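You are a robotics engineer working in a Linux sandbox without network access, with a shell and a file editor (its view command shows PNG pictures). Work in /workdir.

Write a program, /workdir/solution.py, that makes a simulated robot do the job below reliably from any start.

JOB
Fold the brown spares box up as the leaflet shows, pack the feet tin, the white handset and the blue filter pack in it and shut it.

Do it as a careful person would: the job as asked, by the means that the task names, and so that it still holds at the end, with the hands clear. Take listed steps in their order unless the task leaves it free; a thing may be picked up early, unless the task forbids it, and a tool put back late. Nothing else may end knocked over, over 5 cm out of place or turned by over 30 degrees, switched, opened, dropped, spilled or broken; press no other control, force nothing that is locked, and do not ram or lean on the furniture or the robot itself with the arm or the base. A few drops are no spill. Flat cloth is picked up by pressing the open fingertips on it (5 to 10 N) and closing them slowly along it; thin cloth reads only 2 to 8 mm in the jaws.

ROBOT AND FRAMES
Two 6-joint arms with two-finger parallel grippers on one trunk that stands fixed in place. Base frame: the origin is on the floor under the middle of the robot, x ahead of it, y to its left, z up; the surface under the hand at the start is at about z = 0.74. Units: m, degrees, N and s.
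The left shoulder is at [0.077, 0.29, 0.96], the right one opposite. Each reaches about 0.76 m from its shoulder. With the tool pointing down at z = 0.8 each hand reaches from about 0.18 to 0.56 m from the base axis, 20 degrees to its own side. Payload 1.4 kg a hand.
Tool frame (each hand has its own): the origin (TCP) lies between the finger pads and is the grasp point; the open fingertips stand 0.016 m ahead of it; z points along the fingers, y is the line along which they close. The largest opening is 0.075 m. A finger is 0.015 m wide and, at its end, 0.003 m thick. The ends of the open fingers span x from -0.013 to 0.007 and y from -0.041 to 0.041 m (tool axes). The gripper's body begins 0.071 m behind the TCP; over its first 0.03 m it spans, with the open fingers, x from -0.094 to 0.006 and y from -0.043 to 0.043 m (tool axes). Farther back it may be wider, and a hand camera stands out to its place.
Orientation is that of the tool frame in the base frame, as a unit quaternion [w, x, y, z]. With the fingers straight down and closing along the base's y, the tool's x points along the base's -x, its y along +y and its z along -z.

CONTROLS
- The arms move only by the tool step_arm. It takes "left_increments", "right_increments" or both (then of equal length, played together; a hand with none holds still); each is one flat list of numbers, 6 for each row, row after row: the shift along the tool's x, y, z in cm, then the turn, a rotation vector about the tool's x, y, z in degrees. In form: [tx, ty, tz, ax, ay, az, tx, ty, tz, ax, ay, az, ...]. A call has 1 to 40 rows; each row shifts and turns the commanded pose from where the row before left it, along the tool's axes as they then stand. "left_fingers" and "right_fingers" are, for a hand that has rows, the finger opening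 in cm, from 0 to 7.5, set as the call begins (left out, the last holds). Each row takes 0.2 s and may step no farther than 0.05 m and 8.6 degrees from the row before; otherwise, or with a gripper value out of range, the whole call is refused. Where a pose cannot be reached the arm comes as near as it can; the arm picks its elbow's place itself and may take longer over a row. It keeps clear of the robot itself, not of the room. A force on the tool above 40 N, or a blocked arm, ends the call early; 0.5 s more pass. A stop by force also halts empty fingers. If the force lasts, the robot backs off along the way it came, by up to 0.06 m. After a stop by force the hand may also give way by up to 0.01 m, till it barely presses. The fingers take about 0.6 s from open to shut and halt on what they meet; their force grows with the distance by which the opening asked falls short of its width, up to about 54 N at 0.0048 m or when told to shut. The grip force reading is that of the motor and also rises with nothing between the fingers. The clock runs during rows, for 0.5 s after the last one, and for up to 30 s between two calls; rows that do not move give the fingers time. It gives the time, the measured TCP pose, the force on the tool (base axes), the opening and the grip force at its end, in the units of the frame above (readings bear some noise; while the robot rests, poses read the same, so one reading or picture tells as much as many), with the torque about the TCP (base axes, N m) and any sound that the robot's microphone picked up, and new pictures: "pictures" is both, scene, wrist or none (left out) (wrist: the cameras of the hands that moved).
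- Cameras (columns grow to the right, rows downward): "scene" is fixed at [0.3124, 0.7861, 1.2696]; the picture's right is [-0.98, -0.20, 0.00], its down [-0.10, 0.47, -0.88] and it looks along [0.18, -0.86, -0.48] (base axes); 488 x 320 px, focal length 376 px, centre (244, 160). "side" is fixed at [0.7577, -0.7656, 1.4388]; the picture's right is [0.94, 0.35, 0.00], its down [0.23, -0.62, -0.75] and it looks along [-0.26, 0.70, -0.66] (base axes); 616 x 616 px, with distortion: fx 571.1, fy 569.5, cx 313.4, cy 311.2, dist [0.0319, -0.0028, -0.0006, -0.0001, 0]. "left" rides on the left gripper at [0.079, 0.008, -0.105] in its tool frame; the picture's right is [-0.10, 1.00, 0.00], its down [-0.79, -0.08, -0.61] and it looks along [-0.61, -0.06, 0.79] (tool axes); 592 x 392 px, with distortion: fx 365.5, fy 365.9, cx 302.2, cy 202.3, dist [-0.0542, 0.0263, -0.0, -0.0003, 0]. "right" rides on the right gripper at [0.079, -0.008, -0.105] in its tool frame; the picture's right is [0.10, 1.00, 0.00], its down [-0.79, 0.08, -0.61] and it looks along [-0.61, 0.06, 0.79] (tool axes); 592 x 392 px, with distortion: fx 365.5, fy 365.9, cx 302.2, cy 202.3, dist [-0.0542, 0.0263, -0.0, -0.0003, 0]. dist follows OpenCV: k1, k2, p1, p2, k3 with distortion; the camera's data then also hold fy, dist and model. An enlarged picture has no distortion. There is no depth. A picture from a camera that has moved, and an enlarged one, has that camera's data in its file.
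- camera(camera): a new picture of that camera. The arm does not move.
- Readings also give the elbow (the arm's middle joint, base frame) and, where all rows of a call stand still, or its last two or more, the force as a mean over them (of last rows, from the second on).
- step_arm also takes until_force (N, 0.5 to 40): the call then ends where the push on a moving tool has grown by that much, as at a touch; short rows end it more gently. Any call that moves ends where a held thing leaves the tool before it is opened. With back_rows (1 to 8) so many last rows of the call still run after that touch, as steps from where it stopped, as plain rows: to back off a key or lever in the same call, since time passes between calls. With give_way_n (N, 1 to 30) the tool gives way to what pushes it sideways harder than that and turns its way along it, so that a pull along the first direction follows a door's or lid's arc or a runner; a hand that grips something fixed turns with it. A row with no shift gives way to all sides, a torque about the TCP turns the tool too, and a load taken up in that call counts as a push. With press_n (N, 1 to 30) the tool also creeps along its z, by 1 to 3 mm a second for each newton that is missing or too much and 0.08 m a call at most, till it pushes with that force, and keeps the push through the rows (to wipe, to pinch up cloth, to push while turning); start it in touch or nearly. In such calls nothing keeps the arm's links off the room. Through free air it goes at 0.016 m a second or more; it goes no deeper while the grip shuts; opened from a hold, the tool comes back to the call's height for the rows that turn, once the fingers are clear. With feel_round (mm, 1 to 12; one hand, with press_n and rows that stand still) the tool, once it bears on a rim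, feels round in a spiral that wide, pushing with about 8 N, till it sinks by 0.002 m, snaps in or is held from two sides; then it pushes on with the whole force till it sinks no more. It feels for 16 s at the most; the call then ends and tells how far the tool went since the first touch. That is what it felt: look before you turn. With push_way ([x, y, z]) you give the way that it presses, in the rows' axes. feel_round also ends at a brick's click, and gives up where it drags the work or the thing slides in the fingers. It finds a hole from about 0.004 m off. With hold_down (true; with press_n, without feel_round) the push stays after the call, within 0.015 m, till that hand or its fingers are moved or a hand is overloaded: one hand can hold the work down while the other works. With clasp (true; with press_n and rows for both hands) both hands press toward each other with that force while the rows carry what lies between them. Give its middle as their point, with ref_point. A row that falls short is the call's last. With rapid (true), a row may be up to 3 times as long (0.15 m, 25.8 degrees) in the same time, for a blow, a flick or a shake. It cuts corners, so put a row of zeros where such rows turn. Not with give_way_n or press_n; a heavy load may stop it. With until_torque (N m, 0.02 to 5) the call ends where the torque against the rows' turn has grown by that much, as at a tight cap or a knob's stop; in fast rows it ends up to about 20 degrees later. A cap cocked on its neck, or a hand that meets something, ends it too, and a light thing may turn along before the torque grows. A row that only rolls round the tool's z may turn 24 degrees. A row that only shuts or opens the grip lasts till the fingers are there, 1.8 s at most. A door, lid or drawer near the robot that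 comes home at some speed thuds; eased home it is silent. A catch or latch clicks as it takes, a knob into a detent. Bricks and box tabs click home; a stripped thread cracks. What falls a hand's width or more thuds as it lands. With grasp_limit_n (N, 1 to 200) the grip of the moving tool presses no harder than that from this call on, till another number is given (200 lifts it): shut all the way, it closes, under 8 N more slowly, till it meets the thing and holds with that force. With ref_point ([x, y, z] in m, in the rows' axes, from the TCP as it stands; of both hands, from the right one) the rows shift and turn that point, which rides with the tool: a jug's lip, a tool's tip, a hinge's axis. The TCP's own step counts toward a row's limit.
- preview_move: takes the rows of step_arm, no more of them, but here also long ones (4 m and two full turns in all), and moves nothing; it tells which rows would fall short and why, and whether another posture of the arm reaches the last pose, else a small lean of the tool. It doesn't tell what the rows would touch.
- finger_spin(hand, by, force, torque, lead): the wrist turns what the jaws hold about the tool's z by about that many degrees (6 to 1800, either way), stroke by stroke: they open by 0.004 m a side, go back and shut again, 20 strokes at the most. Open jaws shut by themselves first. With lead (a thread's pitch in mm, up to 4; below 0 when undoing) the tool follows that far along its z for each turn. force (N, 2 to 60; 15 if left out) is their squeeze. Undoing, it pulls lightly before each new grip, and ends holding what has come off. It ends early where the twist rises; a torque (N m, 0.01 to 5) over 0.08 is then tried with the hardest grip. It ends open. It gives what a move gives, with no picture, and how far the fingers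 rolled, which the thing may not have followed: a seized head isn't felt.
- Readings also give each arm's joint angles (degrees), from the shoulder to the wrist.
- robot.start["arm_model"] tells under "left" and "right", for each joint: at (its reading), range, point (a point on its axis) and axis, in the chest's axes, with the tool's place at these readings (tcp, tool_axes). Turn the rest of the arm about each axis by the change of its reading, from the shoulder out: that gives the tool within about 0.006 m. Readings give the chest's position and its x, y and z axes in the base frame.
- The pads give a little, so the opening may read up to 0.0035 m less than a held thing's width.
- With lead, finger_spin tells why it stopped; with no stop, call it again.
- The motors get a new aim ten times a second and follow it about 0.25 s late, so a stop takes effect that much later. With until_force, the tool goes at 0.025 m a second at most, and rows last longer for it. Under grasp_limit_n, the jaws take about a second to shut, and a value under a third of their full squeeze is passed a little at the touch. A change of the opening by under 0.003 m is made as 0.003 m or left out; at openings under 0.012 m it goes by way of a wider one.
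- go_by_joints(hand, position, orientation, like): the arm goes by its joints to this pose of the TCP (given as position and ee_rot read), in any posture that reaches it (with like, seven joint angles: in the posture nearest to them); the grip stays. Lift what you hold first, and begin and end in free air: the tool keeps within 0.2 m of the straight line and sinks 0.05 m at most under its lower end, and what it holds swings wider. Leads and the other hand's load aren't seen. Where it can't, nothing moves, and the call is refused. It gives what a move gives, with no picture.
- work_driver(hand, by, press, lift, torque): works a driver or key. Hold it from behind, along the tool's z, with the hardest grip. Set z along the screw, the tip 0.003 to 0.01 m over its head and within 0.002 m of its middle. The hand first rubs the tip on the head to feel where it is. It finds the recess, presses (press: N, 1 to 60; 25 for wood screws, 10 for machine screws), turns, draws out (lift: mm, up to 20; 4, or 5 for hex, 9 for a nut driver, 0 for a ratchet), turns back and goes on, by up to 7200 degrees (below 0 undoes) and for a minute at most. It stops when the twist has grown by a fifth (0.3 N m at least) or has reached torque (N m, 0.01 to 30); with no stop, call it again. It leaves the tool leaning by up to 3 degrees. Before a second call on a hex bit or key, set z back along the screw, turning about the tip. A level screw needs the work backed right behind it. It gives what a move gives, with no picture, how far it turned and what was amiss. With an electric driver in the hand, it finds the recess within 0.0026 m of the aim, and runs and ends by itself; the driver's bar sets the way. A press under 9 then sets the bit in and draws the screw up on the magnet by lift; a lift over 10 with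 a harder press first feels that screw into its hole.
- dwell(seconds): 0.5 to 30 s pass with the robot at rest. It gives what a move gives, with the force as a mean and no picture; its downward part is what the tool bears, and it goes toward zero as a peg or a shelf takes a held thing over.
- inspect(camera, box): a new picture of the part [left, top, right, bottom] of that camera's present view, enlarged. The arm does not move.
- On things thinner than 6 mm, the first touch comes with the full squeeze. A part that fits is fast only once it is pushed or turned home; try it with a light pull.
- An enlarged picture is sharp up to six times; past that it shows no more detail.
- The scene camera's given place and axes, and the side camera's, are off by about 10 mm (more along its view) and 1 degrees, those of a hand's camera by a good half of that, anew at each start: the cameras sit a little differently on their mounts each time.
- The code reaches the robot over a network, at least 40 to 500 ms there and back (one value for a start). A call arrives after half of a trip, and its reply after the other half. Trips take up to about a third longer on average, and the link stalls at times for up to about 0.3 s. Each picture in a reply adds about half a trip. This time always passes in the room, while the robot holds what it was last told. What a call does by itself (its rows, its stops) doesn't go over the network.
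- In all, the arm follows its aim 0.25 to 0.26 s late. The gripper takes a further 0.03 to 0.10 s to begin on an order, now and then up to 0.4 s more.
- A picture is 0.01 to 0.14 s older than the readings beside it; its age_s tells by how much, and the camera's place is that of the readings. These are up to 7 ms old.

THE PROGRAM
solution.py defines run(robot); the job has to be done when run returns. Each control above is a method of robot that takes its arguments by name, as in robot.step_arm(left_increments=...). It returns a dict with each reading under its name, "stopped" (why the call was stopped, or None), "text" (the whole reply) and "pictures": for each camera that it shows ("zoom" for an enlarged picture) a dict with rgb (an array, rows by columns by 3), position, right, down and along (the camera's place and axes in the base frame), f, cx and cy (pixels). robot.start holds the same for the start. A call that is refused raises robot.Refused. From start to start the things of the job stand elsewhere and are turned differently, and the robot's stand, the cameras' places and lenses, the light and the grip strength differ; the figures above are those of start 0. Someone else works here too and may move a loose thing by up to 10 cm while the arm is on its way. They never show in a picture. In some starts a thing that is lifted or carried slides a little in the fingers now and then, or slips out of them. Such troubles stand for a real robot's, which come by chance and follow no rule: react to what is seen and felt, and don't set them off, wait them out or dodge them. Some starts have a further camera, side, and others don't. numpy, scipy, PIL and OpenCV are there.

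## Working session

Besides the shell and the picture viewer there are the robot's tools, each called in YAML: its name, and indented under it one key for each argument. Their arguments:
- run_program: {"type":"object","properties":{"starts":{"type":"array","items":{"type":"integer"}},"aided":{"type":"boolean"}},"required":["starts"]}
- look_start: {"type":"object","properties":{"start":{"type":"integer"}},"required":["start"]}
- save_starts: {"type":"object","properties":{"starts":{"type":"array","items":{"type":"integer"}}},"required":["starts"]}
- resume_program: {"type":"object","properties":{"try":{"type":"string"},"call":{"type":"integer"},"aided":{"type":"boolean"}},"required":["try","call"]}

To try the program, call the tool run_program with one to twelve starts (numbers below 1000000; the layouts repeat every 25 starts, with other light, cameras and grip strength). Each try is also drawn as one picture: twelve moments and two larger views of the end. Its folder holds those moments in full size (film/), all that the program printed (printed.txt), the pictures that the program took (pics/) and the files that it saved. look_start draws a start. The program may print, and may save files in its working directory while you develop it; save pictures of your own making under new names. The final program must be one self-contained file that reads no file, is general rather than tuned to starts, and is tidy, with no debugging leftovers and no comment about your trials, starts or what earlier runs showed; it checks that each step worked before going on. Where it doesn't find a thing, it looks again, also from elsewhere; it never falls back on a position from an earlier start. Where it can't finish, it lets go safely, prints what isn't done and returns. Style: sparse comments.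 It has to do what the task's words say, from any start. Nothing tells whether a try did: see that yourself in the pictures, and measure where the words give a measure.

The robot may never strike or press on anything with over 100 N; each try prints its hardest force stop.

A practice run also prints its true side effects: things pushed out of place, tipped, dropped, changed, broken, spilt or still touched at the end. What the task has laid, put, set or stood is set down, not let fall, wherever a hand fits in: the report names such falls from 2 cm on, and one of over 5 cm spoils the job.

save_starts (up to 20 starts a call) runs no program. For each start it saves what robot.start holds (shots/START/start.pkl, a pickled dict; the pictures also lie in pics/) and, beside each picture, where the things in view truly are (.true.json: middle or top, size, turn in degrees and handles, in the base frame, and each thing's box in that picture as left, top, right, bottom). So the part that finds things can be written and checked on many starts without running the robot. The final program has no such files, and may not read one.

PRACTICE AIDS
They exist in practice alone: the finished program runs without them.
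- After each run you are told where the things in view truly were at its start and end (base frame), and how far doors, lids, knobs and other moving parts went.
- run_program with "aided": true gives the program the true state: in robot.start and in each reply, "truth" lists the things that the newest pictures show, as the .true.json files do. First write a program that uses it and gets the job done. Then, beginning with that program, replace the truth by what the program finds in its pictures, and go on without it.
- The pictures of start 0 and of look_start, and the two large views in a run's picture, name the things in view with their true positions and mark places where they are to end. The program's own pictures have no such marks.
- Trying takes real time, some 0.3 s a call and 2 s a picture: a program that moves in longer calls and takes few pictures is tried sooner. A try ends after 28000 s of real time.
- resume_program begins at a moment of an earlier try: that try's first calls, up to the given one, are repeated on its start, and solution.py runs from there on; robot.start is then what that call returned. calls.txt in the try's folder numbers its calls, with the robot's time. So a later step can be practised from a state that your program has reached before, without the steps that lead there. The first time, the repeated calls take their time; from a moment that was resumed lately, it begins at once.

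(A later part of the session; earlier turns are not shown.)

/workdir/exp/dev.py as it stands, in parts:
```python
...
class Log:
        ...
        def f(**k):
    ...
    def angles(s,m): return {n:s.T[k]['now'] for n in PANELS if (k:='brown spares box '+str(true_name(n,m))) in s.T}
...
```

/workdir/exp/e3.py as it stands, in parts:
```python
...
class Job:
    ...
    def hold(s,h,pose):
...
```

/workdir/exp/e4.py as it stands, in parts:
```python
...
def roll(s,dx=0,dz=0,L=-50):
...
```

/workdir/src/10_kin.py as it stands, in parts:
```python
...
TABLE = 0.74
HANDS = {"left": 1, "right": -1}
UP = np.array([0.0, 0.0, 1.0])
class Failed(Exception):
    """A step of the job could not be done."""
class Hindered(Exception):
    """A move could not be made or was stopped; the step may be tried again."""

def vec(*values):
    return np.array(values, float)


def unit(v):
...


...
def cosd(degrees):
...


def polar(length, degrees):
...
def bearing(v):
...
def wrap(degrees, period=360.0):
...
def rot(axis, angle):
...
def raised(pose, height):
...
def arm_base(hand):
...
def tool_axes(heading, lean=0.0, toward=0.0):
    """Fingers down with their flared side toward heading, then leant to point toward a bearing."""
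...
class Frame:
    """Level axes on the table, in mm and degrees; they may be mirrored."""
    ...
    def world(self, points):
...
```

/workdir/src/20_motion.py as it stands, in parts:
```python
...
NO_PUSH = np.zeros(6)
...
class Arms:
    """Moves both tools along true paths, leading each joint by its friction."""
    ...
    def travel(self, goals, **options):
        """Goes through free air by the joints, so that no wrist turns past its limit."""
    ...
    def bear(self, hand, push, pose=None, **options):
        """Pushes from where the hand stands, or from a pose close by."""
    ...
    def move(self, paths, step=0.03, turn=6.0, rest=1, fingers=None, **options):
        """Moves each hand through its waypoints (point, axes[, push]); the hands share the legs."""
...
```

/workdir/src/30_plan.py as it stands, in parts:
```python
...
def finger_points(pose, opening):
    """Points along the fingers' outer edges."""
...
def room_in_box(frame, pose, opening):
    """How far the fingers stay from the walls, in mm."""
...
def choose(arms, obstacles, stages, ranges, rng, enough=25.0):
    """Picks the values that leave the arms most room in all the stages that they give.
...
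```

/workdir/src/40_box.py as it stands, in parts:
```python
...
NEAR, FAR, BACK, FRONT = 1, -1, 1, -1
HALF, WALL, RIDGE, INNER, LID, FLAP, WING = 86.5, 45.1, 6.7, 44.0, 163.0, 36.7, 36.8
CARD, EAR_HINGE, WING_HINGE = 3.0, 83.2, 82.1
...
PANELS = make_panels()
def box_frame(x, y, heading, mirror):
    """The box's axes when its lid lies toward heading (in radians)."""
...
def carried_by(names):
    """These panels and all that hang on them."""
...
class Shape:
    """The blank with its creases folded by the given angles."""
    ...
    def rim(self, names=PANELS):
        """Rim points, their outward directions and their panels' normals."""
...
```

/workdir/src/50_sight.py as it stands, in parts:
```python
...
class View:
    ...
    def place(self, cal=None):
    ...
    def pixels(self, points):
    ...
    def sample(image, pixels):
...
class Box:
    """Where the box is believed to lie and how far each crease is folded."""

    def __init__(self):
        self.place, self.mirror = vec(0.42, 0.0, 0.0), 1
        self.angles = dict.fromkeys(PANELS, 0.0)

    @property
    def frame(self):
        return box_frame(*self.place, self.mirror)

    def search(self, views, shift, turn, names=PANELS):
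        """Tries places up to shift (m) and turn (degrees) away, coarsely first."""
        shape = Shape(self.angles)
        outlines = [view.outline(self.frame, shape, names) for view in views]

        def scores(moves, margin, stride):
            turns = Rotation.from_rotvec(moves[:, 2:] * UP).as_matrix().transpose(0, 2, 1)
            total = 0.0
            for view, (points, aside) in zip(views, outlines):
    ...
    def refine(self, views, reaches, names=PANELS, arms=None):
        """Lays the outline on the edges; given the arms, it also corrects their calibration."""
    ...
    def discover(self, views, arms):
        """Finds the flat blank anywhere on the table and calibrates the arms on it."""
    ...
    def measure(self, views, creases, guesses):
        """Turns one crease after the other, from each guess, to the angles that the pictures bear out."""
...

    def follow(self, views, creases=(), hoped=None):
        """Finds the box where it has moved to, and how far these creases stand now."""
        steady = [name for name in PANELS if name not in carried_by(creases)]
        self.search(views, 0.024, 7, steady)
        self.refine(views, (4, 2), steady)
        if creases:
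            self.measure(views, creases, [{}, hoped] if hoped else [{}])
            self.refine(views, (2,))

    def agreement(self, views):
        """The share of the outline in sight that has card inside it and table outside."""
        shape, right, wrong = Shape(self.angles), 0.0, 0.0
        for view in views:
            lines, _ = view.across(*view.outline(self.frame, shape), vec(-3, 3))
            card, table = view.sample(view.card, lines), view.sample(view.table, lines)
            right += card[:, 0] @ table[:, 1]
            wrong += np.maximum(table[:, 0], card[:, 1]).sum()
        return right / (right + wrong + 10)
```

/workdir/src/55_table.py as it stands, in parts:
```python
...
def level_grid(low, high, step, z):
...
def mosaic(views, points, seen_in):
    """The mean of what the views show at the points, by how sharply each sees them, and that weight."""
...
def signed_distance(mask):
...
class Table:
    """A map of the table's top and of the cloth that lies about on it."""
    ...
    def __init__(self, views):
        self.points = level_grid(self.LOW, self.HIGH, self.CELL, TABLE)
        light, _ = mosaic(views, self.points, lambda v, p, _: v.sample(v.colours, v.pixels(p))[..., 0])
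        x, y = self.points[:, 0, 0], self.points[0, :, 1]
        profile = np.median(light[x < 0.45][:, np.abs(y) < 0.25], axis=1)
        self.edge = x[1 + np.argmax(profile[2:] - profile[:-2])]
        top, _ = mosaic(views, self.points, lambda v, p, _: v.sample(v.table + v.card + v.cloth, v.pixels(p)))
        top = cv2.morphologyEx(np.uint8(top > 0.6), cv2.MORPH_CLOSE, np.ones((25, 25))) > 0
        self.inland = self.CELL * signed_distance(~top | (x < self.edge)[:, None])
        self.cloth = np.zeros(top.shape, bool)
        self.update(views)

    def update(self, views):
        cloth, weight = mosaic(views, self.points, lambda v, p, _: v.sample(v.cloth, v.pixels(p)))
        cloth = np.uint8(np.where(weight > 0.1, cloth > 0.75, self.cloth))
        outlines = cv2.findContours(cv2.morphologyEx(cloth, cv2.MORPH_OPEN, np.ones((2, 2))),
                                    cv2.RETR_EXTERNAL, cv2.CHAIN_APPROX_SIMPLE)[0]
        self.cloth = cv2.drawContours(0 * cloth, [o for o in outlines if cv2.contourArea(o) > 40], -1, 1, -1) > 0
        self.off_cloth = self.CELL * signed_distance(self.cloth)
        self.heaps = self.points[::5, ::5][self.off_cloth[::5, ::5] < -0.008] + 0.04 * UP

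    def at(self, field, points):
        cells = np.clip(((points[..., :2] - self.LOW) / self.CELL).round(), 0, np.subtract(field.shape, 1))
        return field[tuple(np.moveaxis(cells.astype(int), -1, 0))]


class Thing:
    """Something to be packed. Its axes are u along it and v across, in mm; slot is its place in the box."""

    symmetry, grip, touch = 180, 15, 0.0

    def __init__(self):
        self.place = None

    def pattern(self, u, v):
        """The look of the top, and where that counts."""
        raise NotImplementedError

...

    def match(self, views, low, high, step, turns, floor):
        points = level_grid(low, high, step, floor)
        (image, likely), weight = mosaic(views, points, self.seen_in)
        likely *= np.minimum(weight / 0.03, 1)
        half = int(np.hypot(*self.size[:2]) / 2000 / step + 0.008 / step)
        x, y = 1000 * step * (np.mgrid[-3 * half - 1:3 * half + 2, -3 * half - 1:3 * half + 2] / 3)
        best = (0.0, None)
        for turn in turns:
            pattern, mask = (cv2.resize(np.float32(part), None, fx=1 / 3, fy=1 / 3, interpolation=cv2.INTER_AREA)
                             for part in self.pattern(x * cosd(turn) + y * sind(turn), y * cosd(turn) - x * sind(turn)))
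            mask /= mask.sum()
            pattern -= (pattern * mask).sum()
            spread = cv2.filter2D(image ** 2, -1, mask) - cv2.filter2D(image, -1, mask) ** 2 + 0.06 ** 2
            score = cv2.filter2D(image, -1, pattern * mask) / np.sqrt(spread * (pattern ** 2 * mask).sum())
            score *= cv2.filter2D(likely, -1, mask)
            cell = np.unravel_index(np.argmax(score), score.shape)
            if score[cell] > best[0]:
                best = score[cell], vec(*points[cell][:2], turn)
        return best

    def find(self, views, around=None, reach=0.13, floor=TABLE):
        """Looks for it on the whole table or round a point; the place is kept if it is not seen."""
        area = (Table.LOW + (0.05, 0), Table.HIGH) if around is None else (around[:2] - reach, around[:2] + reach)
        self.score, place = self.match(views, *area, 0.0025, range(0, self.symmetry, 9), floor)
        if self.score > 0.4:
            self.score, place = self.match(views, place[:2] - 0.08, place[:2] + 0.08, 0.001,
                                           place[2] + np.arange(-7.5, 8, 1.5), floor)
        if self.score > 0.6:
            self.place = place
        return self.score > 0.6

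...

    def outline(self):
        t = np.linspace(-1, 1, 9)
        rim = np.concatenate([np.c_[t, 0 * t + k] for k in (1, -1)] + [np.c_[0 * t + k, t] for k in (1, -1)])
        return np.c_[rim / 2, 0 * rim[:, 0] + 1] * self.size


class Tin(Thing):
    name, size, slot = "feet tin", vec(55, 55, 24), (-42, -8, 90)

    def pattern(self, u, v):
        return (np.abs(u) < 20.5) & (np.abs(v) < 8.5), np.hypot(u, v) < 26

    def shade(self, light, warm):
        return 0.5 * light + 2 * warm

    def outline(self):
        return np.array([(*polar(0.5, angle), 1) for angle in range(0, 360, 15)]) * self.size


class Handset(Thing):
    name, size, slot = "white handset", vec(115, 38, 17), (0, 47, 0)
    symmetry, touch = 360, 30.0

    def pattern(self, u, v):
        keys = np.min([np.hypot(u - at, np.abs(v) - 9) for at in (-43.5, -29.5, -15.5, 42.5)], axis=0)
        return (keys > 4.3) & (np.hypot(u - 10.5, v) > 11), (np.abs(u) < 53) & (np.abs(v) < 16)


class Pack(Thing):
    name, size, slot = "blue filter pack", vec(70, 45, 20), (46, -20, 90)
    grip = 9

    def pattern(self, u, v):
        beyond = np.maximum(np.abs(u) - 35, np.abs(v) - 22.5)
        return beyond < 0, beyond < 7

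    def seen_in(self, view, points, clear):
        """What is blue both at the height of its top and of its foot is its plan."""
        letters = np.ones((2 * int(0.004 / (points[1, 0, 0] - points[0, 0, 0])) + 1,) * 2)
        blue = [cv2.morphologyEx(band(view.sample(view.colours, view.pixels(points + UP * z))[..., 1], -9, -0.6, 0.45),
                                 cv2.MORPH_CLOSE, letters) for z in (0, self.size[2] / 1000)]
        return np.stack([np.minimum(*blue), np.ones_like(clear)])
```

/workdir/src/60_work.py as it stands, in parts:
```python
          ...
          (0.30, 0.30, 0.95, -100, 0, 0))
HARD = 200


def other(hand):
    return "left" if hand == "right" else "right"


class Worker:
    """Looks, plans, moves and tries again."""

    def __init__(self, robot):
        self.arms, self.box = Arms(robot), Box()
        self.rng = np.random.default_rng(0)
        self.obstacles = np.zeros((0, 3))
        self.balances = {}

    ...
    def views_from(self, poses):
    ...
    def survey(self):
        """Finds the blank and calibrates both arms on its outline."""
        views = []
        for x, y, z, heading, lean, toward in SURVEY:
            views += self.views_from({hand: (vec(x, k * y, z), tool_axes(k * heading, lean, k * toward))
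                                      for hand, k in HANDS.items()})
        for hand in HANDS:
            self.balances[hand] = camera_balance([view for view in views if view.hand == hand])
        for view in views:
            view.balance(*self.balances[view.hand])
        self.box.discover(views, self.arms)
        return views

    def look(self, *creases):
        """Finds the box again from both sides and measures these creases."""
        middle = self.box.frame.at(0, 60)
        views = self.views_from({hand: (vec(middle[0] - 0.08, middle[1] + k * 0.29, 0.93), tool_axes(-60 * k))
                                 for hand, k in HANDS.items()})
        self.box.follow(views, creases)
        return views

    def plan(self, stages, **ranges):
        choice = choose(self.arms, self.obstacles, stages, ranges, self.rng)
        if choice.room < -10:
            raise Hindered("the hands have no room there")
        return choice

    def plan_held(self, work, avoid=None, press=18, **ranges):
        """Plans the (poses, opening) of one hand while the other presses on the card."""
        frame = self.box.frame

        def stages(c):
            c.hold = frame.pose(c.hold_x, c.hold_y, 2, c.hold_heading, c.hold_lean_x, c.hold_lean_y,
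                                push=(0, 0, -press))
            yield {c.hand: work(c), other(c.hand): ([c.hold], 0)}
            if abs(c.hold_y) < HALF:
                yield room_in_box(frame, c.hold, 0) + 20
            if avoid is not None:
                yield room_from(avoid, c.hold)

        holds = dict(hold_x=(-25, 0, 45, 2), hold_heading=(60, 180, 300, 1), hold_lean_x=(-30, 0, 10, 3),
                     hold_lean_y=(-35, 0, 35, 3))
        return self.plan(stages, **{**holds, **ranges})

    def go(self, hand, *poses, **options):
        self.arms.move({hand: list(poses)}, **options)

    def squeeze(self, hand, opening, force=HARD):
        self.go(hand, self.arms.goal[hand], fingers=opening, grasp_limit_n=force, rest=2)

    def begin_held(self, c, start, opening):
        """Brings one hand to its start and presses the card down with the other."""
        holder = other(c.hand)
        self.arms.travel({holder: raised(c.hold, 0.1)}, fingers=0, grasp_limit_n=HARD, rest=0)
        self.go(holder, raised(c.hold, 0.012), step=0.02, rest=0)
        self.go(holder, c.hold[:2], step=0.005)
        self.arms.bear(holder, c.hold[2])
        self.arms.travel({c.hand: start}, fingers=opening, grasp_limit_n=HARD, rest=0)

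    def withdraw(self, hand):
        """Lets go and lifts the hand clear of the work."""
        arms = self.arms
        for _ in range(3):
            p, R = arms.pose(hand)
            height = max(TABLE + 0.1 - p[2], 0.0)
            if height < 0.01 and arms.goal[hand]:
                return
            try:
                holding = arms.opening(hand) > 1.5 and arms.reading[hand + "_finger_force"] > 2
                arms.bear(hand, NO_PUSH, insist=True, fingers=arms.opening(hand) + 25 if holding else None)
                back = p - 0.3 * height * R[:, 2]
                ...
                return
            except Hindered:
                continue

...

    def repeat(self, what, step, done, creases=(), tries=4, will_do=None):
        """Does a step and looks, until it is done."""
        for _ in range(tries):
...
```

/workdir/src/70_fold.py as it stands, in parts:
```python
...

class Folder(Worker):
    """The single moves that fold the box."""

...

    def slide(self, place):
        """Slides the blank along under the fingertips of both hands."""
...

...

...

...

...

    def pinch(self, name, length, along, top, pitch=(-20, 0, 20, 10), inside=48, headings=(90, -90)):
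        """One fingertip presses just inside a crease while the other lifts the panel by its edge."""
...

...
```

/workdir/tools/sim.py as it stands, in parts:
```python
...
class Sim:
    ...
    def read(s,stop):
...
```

```bash
cd /workdir && cp -r src old/src_ctx5 && python3 - <<'E'
import re
def sub(f,a,b,n=1):
    s=open(f).read();assert a in s,(f,a);open(f,'w').write(s.replace(a,b) if n==0 else s.replace(a,b,n))
def between(f,a,b,new):
    s=open(f).read();i=s.index(a);j=s.index(b,i) if b else len(s);open(f,'w').write(s[:i]+new+s[j:])
open('tools/ed.py','w').write('''def sub(f,a,b,n=1):
    import glob;f=glob.glob('/workdir/src/'+f+'*')[0] if f[0].isdigit() else f
    s=open(f).read();assert a in s,(f,a);open(f,'w').write(s.replace(a,b) if n==0 else s.replace(a,b,n))
def span(f,a,b,new):
    import glob;f=glob.glob('/workdir/src/'+f+'*')[0] if f[0].isdigit() else f
    s=open(f).read();i=s.index(a);j=s.index(b,i) if b else len(s);open(f,'w').write(s[:i]+new+s[j:])
''')
E
python3 - <<'E'
exec(open('/workdir/tools/ed.py').read())
span('55','        self.cloth = np.zeros(top.shape, bool)','class Thing:','''        self.cloth = np.zeros(top.shape, bool)
        self.update(views, True)

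    def update(self, views, stirred):
        """Maps the cloth anew; it can have spread only to where it was stirred."""
        cloth, weight = mosaic(views, self.points, lambda v, p, _: v.sample(v.cloth, v.pixels(p)))
        cloth = np.uint8(np.where(weight > 0.1, (cloth > 0.75) & (self.cloth | stirred), self.cloth))
        outlines = cv2.findContours(cv2.morphologyEx(cloth, cv2.MORPH_OPEN, np.ones((2, 2))),
                                    cv2.RETR_EXTERNAL, cv2.CHAIN_APPROX_SIMPLE)[0]
        self.cloth = cv2.drawContours(0 * cloth, [o for o in outlines if cv2.contourArea(o) > 40], -1, 1, -1) > 0
        self.off_cloth = self.CELL * signed_distance(self.cloth)
        tops = (self.points + np.clip(0.015 - self.off_cloth, 0, 0.06)[..., None] * UP)[::5, ::5]
        self.heaps = tops[self.off_cloth[::5, ::5] < -0.008]

    def off(self, *groups):
        """A map of the distance from the convex hulls of groups of points."""
        covered = np.zeros(self.cloth.shape, np.uint8)
        for points in groups:
            cells = np.int32(((points[:, 1::-1] - self.LOW[::-1]) / self.CELL).round())
            cv2.fillConvexPoly(covered, cv2.convexHull(cells), 1)
        return self.CELL * signed_distance(covered > 0)

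    def at(self, field, points):
        cells = np.clip(((points[..., :2] - self.LOW) / self.CELL).round(), 0, np.subtract(field.shape, 1))
        return field[tuple(np.moveaxis(cells.astype(int), -1, 0))]


''')
sub('55','def match(self, views, low, high, step, turns, floor):\n        points = level_grid(low, high, step, floor)','def match(self, views, low, high, step, turns):\n        points = level_grid(low, high, step, TABLE)')
span('55','    def find(self, views','class Tin(','''    def find(self, views, reach=None):
        """Looks for it on the whole table or round its last place, which is kept if it is not seen."""
        area = (self.place[:2] - reach, self.place[:2] + reach) if reach else (Table.LOW + (0.05, 0), Table.HIGH)
        self.score, place = self.match(views, *area, 0.0025, range(0, self.symmetry, 9))
        if self.score > 0.4:
            self.score, place = self.match(views, place[:2] - 0.08, place[:2] + 0.08, 0.001,
                                           place[2] + np.arange(-7.5, 8, 1.5))
        if self.score > 0.62:
            self.place = place
        return self.score > 0.62

    def frame(self, place=None):
        x, y, turn = self.place if place is None else place
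        axes = rot(2, np.radians(turn))
        return Frame(vec(x, y, TABLE), axes[:, 0], axes[:, 1])

    def corners(self):
        return vec((1, 1, 2), (1, -1, 2), (-1, -1, 2), (-1, 1, 2)) / 2

    def outline(self, place=None):
        """Points round its top."""
        corners = self.frame(place).world(self.corners() * self.size)
        return np.concatenate(np.linspace(corners, np.roll(corners, 1, 0), 4, endpoint=False))


''')
span('55','    def outline(self):\n        return np.array([(*polar','class Handset','''    def corners(self):
        return np.array([(*polar(0.5, angle), 1) for angle in range(0, 360, 30)])


''')
sub('55','vec(55, 55, 24), (-42, -8, 90)','vec(55, 55, 24), (-30, -25, 0)\n    round = True')
sub('55','(0, 47, 0)','(0, 43, 0)')
sub('55','(46, -20, 90)','(41, -27, 90)')
sub('55','symmetry, grip, touch = 180, 15, 0.0','symmetry, round, grip, touch = 180, False, 20, 0.0')

# box: following with a fallback
span('50','    def follow(self','    def agreement','''    def follow(self, views, creases=(), hoped=None, shift=0.024):
        """Finds the box where it has moved to, and how far these creases stand now."""
        steady = [name for name in PANELS if name not in carried_by(creases)]
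        self.search(views, shift, 300 * shift, steady)
        self.refine(views, (4, 2), steady)
        if creases:
            self.measure(views, creases, [{}, dict(zip(creases, hoped))] if hoped else [{}])
            self.refine(views, (2,))

''')
sub('50','''    def search(self, views, shift''','''    def rim(self, place=None):
        frame = self.frame if place is None else box_frame(*place, self.mirror)
        return frame.world(Shape(self.angles).rim()[0][::3])

    def search(self, views, shift''')

span('60','HARD = 200','def other','''# Spots that the left camera searches for a thing; those of the right one lie opposite.
SEARCH = ((0.66, 0.22), (0.66, 0.42), (0.38, 0.42), (0.42, 0.1))
EYE, SIGHT = vec(0.078, 0, -0.121), unit((-0.45, 0, 0.9))
HARD = 200


''')
span('60','class Worker:','    @property\n    def front_hand','''def nearer_hand(point):
    return "left" if point[1] > 0 else "right"


class Worker:
    """Looks, plans and moves."""

    def __init__(self, robot):
        self.arms, self.box, self.table = Arms(robot), Box(), None
        self.things = self.tin, _, _ = Tin(), Handset(), Pack()
        self.rng = np.random.default_rng(0)
        self.balances = {}

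''')
span('60','        self.box.discover(views, self.arms)','    def plan_held','''        self.box.discover(views, self.arms)
        self.table = Table(views)
        for thing in self.things:
            thing.find(views)
        return views

    def aim(self, hand, focus, heading, distance):
        """A pose that shows the focus in the upper part of the hand's picture, clear of the fingers."""
        def pose(c):
            R = tool_axes(c.heading, c.lean, bearing(focus - arm_base(hand)))
            return focus - R @ (c.distance * SIGHT + EYE), R

        return pose(choose(self.arms, self.table.heaps,
                           lambda c: [{hand: ([pose(c)], 75)}, 1000 * (pose(c)[0][2] - TABLE) - 85],
                           dict(heading=(heading - 60, heading, heading + 60, 20), lean=(0, 0, 45, 10),
                                distance=(distance - 0.05, distance, distance + 0.15, 10)), self.rng))

    def look(self, creases=(), hoped=None):
        """Finds the box again from both sides, measures these creases and notes what lies about."""
        box, before = self.box, (self.box.place, dict(self.box.angles))
        lid_up = "back" in creases or box.angles["back"] > 10
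        behind = 255 if lid_up else 200 if set(creases) & set(carried_by(["lid"])) else 120
        views, results = [], []
        for turn, shift in ((0, 0.024), (30, 0.16)):
            frame = box_frame(*np.clip(before[0][:2], (0.33, -0.2), (0.5, 0.2)), -box.mirror * np.pi / 2, box.mirror)
            views += self.views_from({hand: self.aim(hand, frame.at(0, y), box.mirror * heading, 0.36) for hand, y, heading
                                      in ((self.front_hand, -40, turn - 95), (self.back_hand, behind, 55 - turn))})
            box.place = before[0]
            box.angles.update(before[1])
            box.follow(views, creases, hoped, shift)
            results.append((box.place, dict(box.angles)))
            if box.agreement(views) > 0.75:
                break
        for thing in self.things:
            if thing.place is not None:
                thing.find(views, 0.16)
        return views

    def rest(self, hand):
        """Takes a hand out of the other's way."""
        if self.arms.pose(hand)[0][1] * HANDS[hand] < 0.3:
            self.arms.travel({hand: (vec(0.33, 0.35 * HANDS[hand], 0.93), tool_axes(-40 * HANDS[hand]))}, rest=0)

    def locate(self, thing):
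        """Looks for a thing where it last lay, then all over the table."""
        def views_of(hand, x, y, turn, distance):
            focus = vec(x, y, TABLE)
            return self.views_from({hand: self.aim(hand, focus, bearing(focus - arm_base(hand)) + turn, distance)})

        for turn in (0, -40, 40):
            if thing.place is not None:
                hand = nearer_hand(thing.place)
                self.rest(other(hand))
                if thing.find(views_of(hand, *thing.place[:2], turn, 0.29), 0.16):
                    return
            views = []
            for hand, k in HANDS.items():
                self.rest(other(hand))
                for x, y in SEARCH:
                    views += views_of(hand, x, k * y, k * turn, 0.35)
            if thing.find(views):
                return
        raise Failed(f"finding the {thing.name}")

    def plan(self, stages, least=-10, **ranges):
        choice = choose(self.arms, self.table.heaps, stages, ranges, self.rng)
        if choice.room < least:
            raise Cramped("the hands have no room there")
        return choice

''')
span('60','\n    def repeat(self',None,'')
sub('10','def vec(*values)','''class Cramped(Hindered):
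    """No posture was found for a step."""


def vec(*values)''')
span('70','    def slide(self','    def pinch','')
sub('70','class Folder(Worker)','class Folder(Mover)')
open('/workdir/src/65_move.py','w').write('''

# ---------------------------------------------------------------- moving things about

class Mover(Worker):
    """Slides the box and fetches, carries and sets down the things."""

    def stroke(self, tracks, press, opening=0):
        """Presses fingertips on something and draws it along; a track gives the poses from 0 to 1."""
        def pose(track, t, height, force=0.0, pull=0.0):
            push = force * (pull * unit(track(t + 0.1)[0] - track(t)[0]) - UP)
            return *raised(track(t), height), np.r_[push, 0, 0, 0]

        def go(*points, **options):
            self.arms.move({h: [pose(track, *p) for p in points] for h, track in tracks.items()}, **options)

        self.arms.travel({h: pose(track, 0, 0.09) for h, track in tracks.items()}, fingers=opening, grasp_limit_n=HARD)
        go((0, 0.01), rest=0)
        go((0, 0), (0, 0, press), step=0.004)
        go(*[(t, 0, press, 0.6) for t in (0.1, 0.4, 0.7, 1.0)], step=0.008)
        go((1, 0), (1, 0.012), (1, 0.1))

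    def slide(self, place, pin=None):
        """Slides the box with both hands, or with one while the other pins cloth that lies on it."""
        box, change = self.box, place - self.box.place
        change[2] = wrap(change[2], 2 * np.pi)

        def track(c):
            def pose(t):
                heading = c.heading + t * np.degrees(change[2])
                return (box_frame(*(start + change * t), box.mirror).at(c.x, c.y, CARD),
                        tool_axes(heading, c.lean, heading))
            return pose

        def stages(c):
            stage = {c.hand: ([raised(track(c)(0), 0.08), raised(track(c)(1), 0.08), track(c)(1)], opening)}
            if pin is not None:
                c.hold = pin, tool_axes(c.pin_heading, c.pin_lean, c.pin_heading), vec(0, 0, -4, 0, 0, 0)
                stage[other(c.hand)] = [c.hold, raised(c.hold, 0.1)], 0
            yield stage
            if c.y < HALF and max(box.angles["side", k] for k in (NEAR, FAR)) > 30:
                yield room_in_box(box.frame, track(c)(0), opening) + 15

        start, opening = box.place, 0 if pin is None else 60
        posture = dict(x=(-20, 25, 50, 2), heading=(-80, 0, 80, 4), lean=(0, 0, 45, 15))
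        if pin is None:
            plans = [self.plan(stages, hand={self.front_hand: 0}, y=(-50, -30, 10, 2), **posture),
                     self.plan(stages, hand={self.back_hand: 0}, y=(180, 230, 265, 2), **posture)]
        else:
            plans = [self.plan(stages, hand=dict.fromkeys(HANDS, 0), y=(-35, 60, 250, 4), **posture,
                               pin_heading=(-70, 0, 70, 1), pin_lean=(0, 0, 60, 10))]
            self.rest(plans[0].hand)
            self.hold_down(plans[0])
        box.place = start + 0.85 * change
        self.stroke({c.hand: track(c) for c in plans}, 8, opening)

    def draw_in(self, thing, spot):
        """Draws a thing toward a spot under a fingertip."""
        hand, start = nearer_hand(thing.place), thing.frame().at(thing.touch, 0, thing.size[2])
        shift, outward = np.r_[spot[:2] - thing.place[:2], 0], bearing(start - arm_base(hand))

        def track(c):
            return lambda t: (start + t * shift, tool_axes(c.heading, c.lean * (1 - t * c.rise), c.heading))

        c = self.plan(lambda c: [{hand: ([raised(track(c)(t), z) for t in (0, 0.5, 1) for z in (0, 0.09)], 0)}],
                      heading=(outward - 30, outward, outward + 30, 4), lean=(0, 0, 68, 20), rise=(0, 0, 0.6, 4))
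        self.rest(other(hand))
        self.stroke({hand: track(c)}, 4.5)
        thing.place[:2] = spot[:2]

    def carry(self, thing, place, into_box=False):
        """Picks a thing up and sets it down at a place."""
        arms, width = self.arms, thing.size[1]
        around = np.concatenate([self.box.rim(), self.table.heaps]
                                + [t.outline() for t in self.things if t is not thing and t.place is not None])

        def grasp(c, at, floor=0.0):
            return thing.frame(at).pose(c.along, 0, 4 + floor + 0.5 * abs(c.tilt), c.heading, c.lean, c.tilt)

        def ends(c):
            here = thing.place * (1, 1, not thing.round) + (0, 0, c.spin)
            return grasp(c, here), grasp(c, place + (0, 0, c.turn), CARD * into_box)

        def stages(c):
            pick, put = ends(c)
            yield {c.hand: ([raised(pick, 0.08), pick, raised(put, 0.07), put], 75)}
            yield 1000 * cdist(finger_points(pick, 75), around).min() + 5
            yield 15 + 3 * (40 - abs(c.lean)) if c.lean * cosd(c.heading) < 0 else 50
            if into_box:
                yield 2 * room_in_box(self.box.frame, put, width + 8) + 20

        turns = (dict(spin=(-180, 0, 180, 0), turn=(-180, 0, 180, 0), along=(0, 0, 0, 0), heading={0: 0}) if thing.round
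                 else dict(spin={0: 0}, turn={0: 0, 180: 0}, along=(-5, 0, 5, 3), heading={0: 0, 180: 0}))
        c = self.plan(stages, 5, hand={nearer_hand(thing.place): 0}, lean=(-40, 0, 40, 8), tilt=(-6, 0, 6, 5), **turns)
        hand = c.hand
        self.rest(other(hand))
        planned = thing.place.copy()
        if not thing.find(self.views_from({hand: raised(ends(c)[0], 0.09)}), 0.1):
            raise Hindered(f"the {thing.name} is not under the hand")
        if np.hypot(*(thing.place - planned)[:2]) > 0.015:
            raise Hindered(f"the {thing.name} has been moved")
        thing.place[2] = planned[2] + wrap(thing.place[2] - planned[2], 180)
        pick, put = ends(c)

        def check_grip():
            if abs(arms.opening(hand) - width + 1.5) > 5:
                raise Hindered(f"the {thing.name} is not in the jaws")

        self.go(hand, raised(pick, 0.035), step=0.02, rest=0)
        self.go(hand, pick, step=0.008)
        self.go(hand, pick, fingers=0, grasp_limit_n=thing.grip, rest=5)
        check_grip()
        self.go(hand, raised(pick, 0.01), raised(pick, 0.075), step=0.015)
        check_grip()
        arms.travel({hand: raised(put, 0.065)})
        check_grip()
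        thing.place = place.copy()
        self.go(hand, raised(put, 0.01), step=0.012, rest=0)
        self.go(hand, put, (*put[:2], vec(0, 0, -2, 0, 0, 0)), step=0.004)
        arms.bear(hand, NO_PUSH, fingers=width + 10, rest=3)
        self.go(hand, raised(put, 0.03), raised(put, 0.1), step=0.012, rest=0)
''')
span('60','    def begin_held','    def withdraw','''    def hold_down(self, c):
        holder = other(c.hand)
        self.arms.travel({holder: raised(c.hold, 0.1)}, fingers=0, grasp_limit_n=HARD, rest=0)
        self.go(holder, raised(c.hold, 0.012), step=0.02, rest=0)
        self.go(holder, c.hold[:2], step=0.005)
        self.arms.bear(holder, c.hold[2])

    def begin_held(self, c, start, opening):
        """Presses the card down with one hand and brings the other to its start."""
        self.hold_down(c)
        self.arms.travel({c.hand: start}, fingers=opening, grasp_limit_n=HARD, rest=0)

''')
E
```

```text
(no output)
```

```bash
cd /workdir && ls src && sed -n '/^class Worker/,/def plan_held/p' src/60_work.py | head -50 && wc -l src/65_move.py
```

```text
10_kin.py
20_motion.py
30_plan.py
40_box.py
50_sight.py
55_table.py
60_work.py
65_move.py
70_fold.py
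80_job.py
class Worker:
    """Looks, plans and moves."""

    def __init__(self, robot):
        self.arms, self.box, self.table = Arms(robot), Box(), None
        self.things = self.tin, _, _ = Tin(), Handset(), Pack()
        self.rng = np.random.default_rng(0)
        self.balances = {}

    @property
    def front_hand(self):
        return "left" if self.box.mirror > 0 else "right"

    @property
    def back_hand(self):
        return other(self.front_hand)

    def views_from(self, poses):
        self.arms.travel(poses, fingers=75, rest=2, pictures="wrist")
        views = [View(self.arms, hand, self.arms.reading["pictures"][hand]) for hand in poses]
        for view in views:
            if view.hand in self.balances:
                view.balance(*self.balances[view.hand])
        return views

    def survey(self):
        """Finds the blank and calibrates both arms on its outline."""
        views = []
        for x, y, z, heading, lean, toward in SURVEY:
            views += self.views_from({hand: (vec(x, k * y, z), tool_axes(k * heading, lean, k * toward))
                                      for hand, k in HANDS.items()})
        for hand in HANDS:
            self.balances[hand] = camera_balance([view for view in views if view.hand == hand])
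        for view in views:
            view.balance(*self.balances[view.hand])
        self.box.discover(views, self.arms)
        self.table = Table(views)
        for thing in self.things:
            thing.find(views)
        return views

    def aim(self, hand, focus, heading, distance):
        """A pose that shows the focus in the upper part of the hand's picture, clear of the fingers."""
        def pose(c):
            R = tool_axes(c.heading, c.lean, bearing(focus - arm_base(hand)))
            return focus - R @ (c.distance * SIGHT + EYE), R

        return pose(choose(self.arms, self.table.heaps,
                           lambda c: [{hand: ([pose(c)], 75)}, 1000 * (pose(c)[0][2] - TABLE) - 85],
                           dict(heading=(heading - 60, heading, heading + 60, 20), lean=(0, 0, 45, 10),
121 src/65_move.py
```

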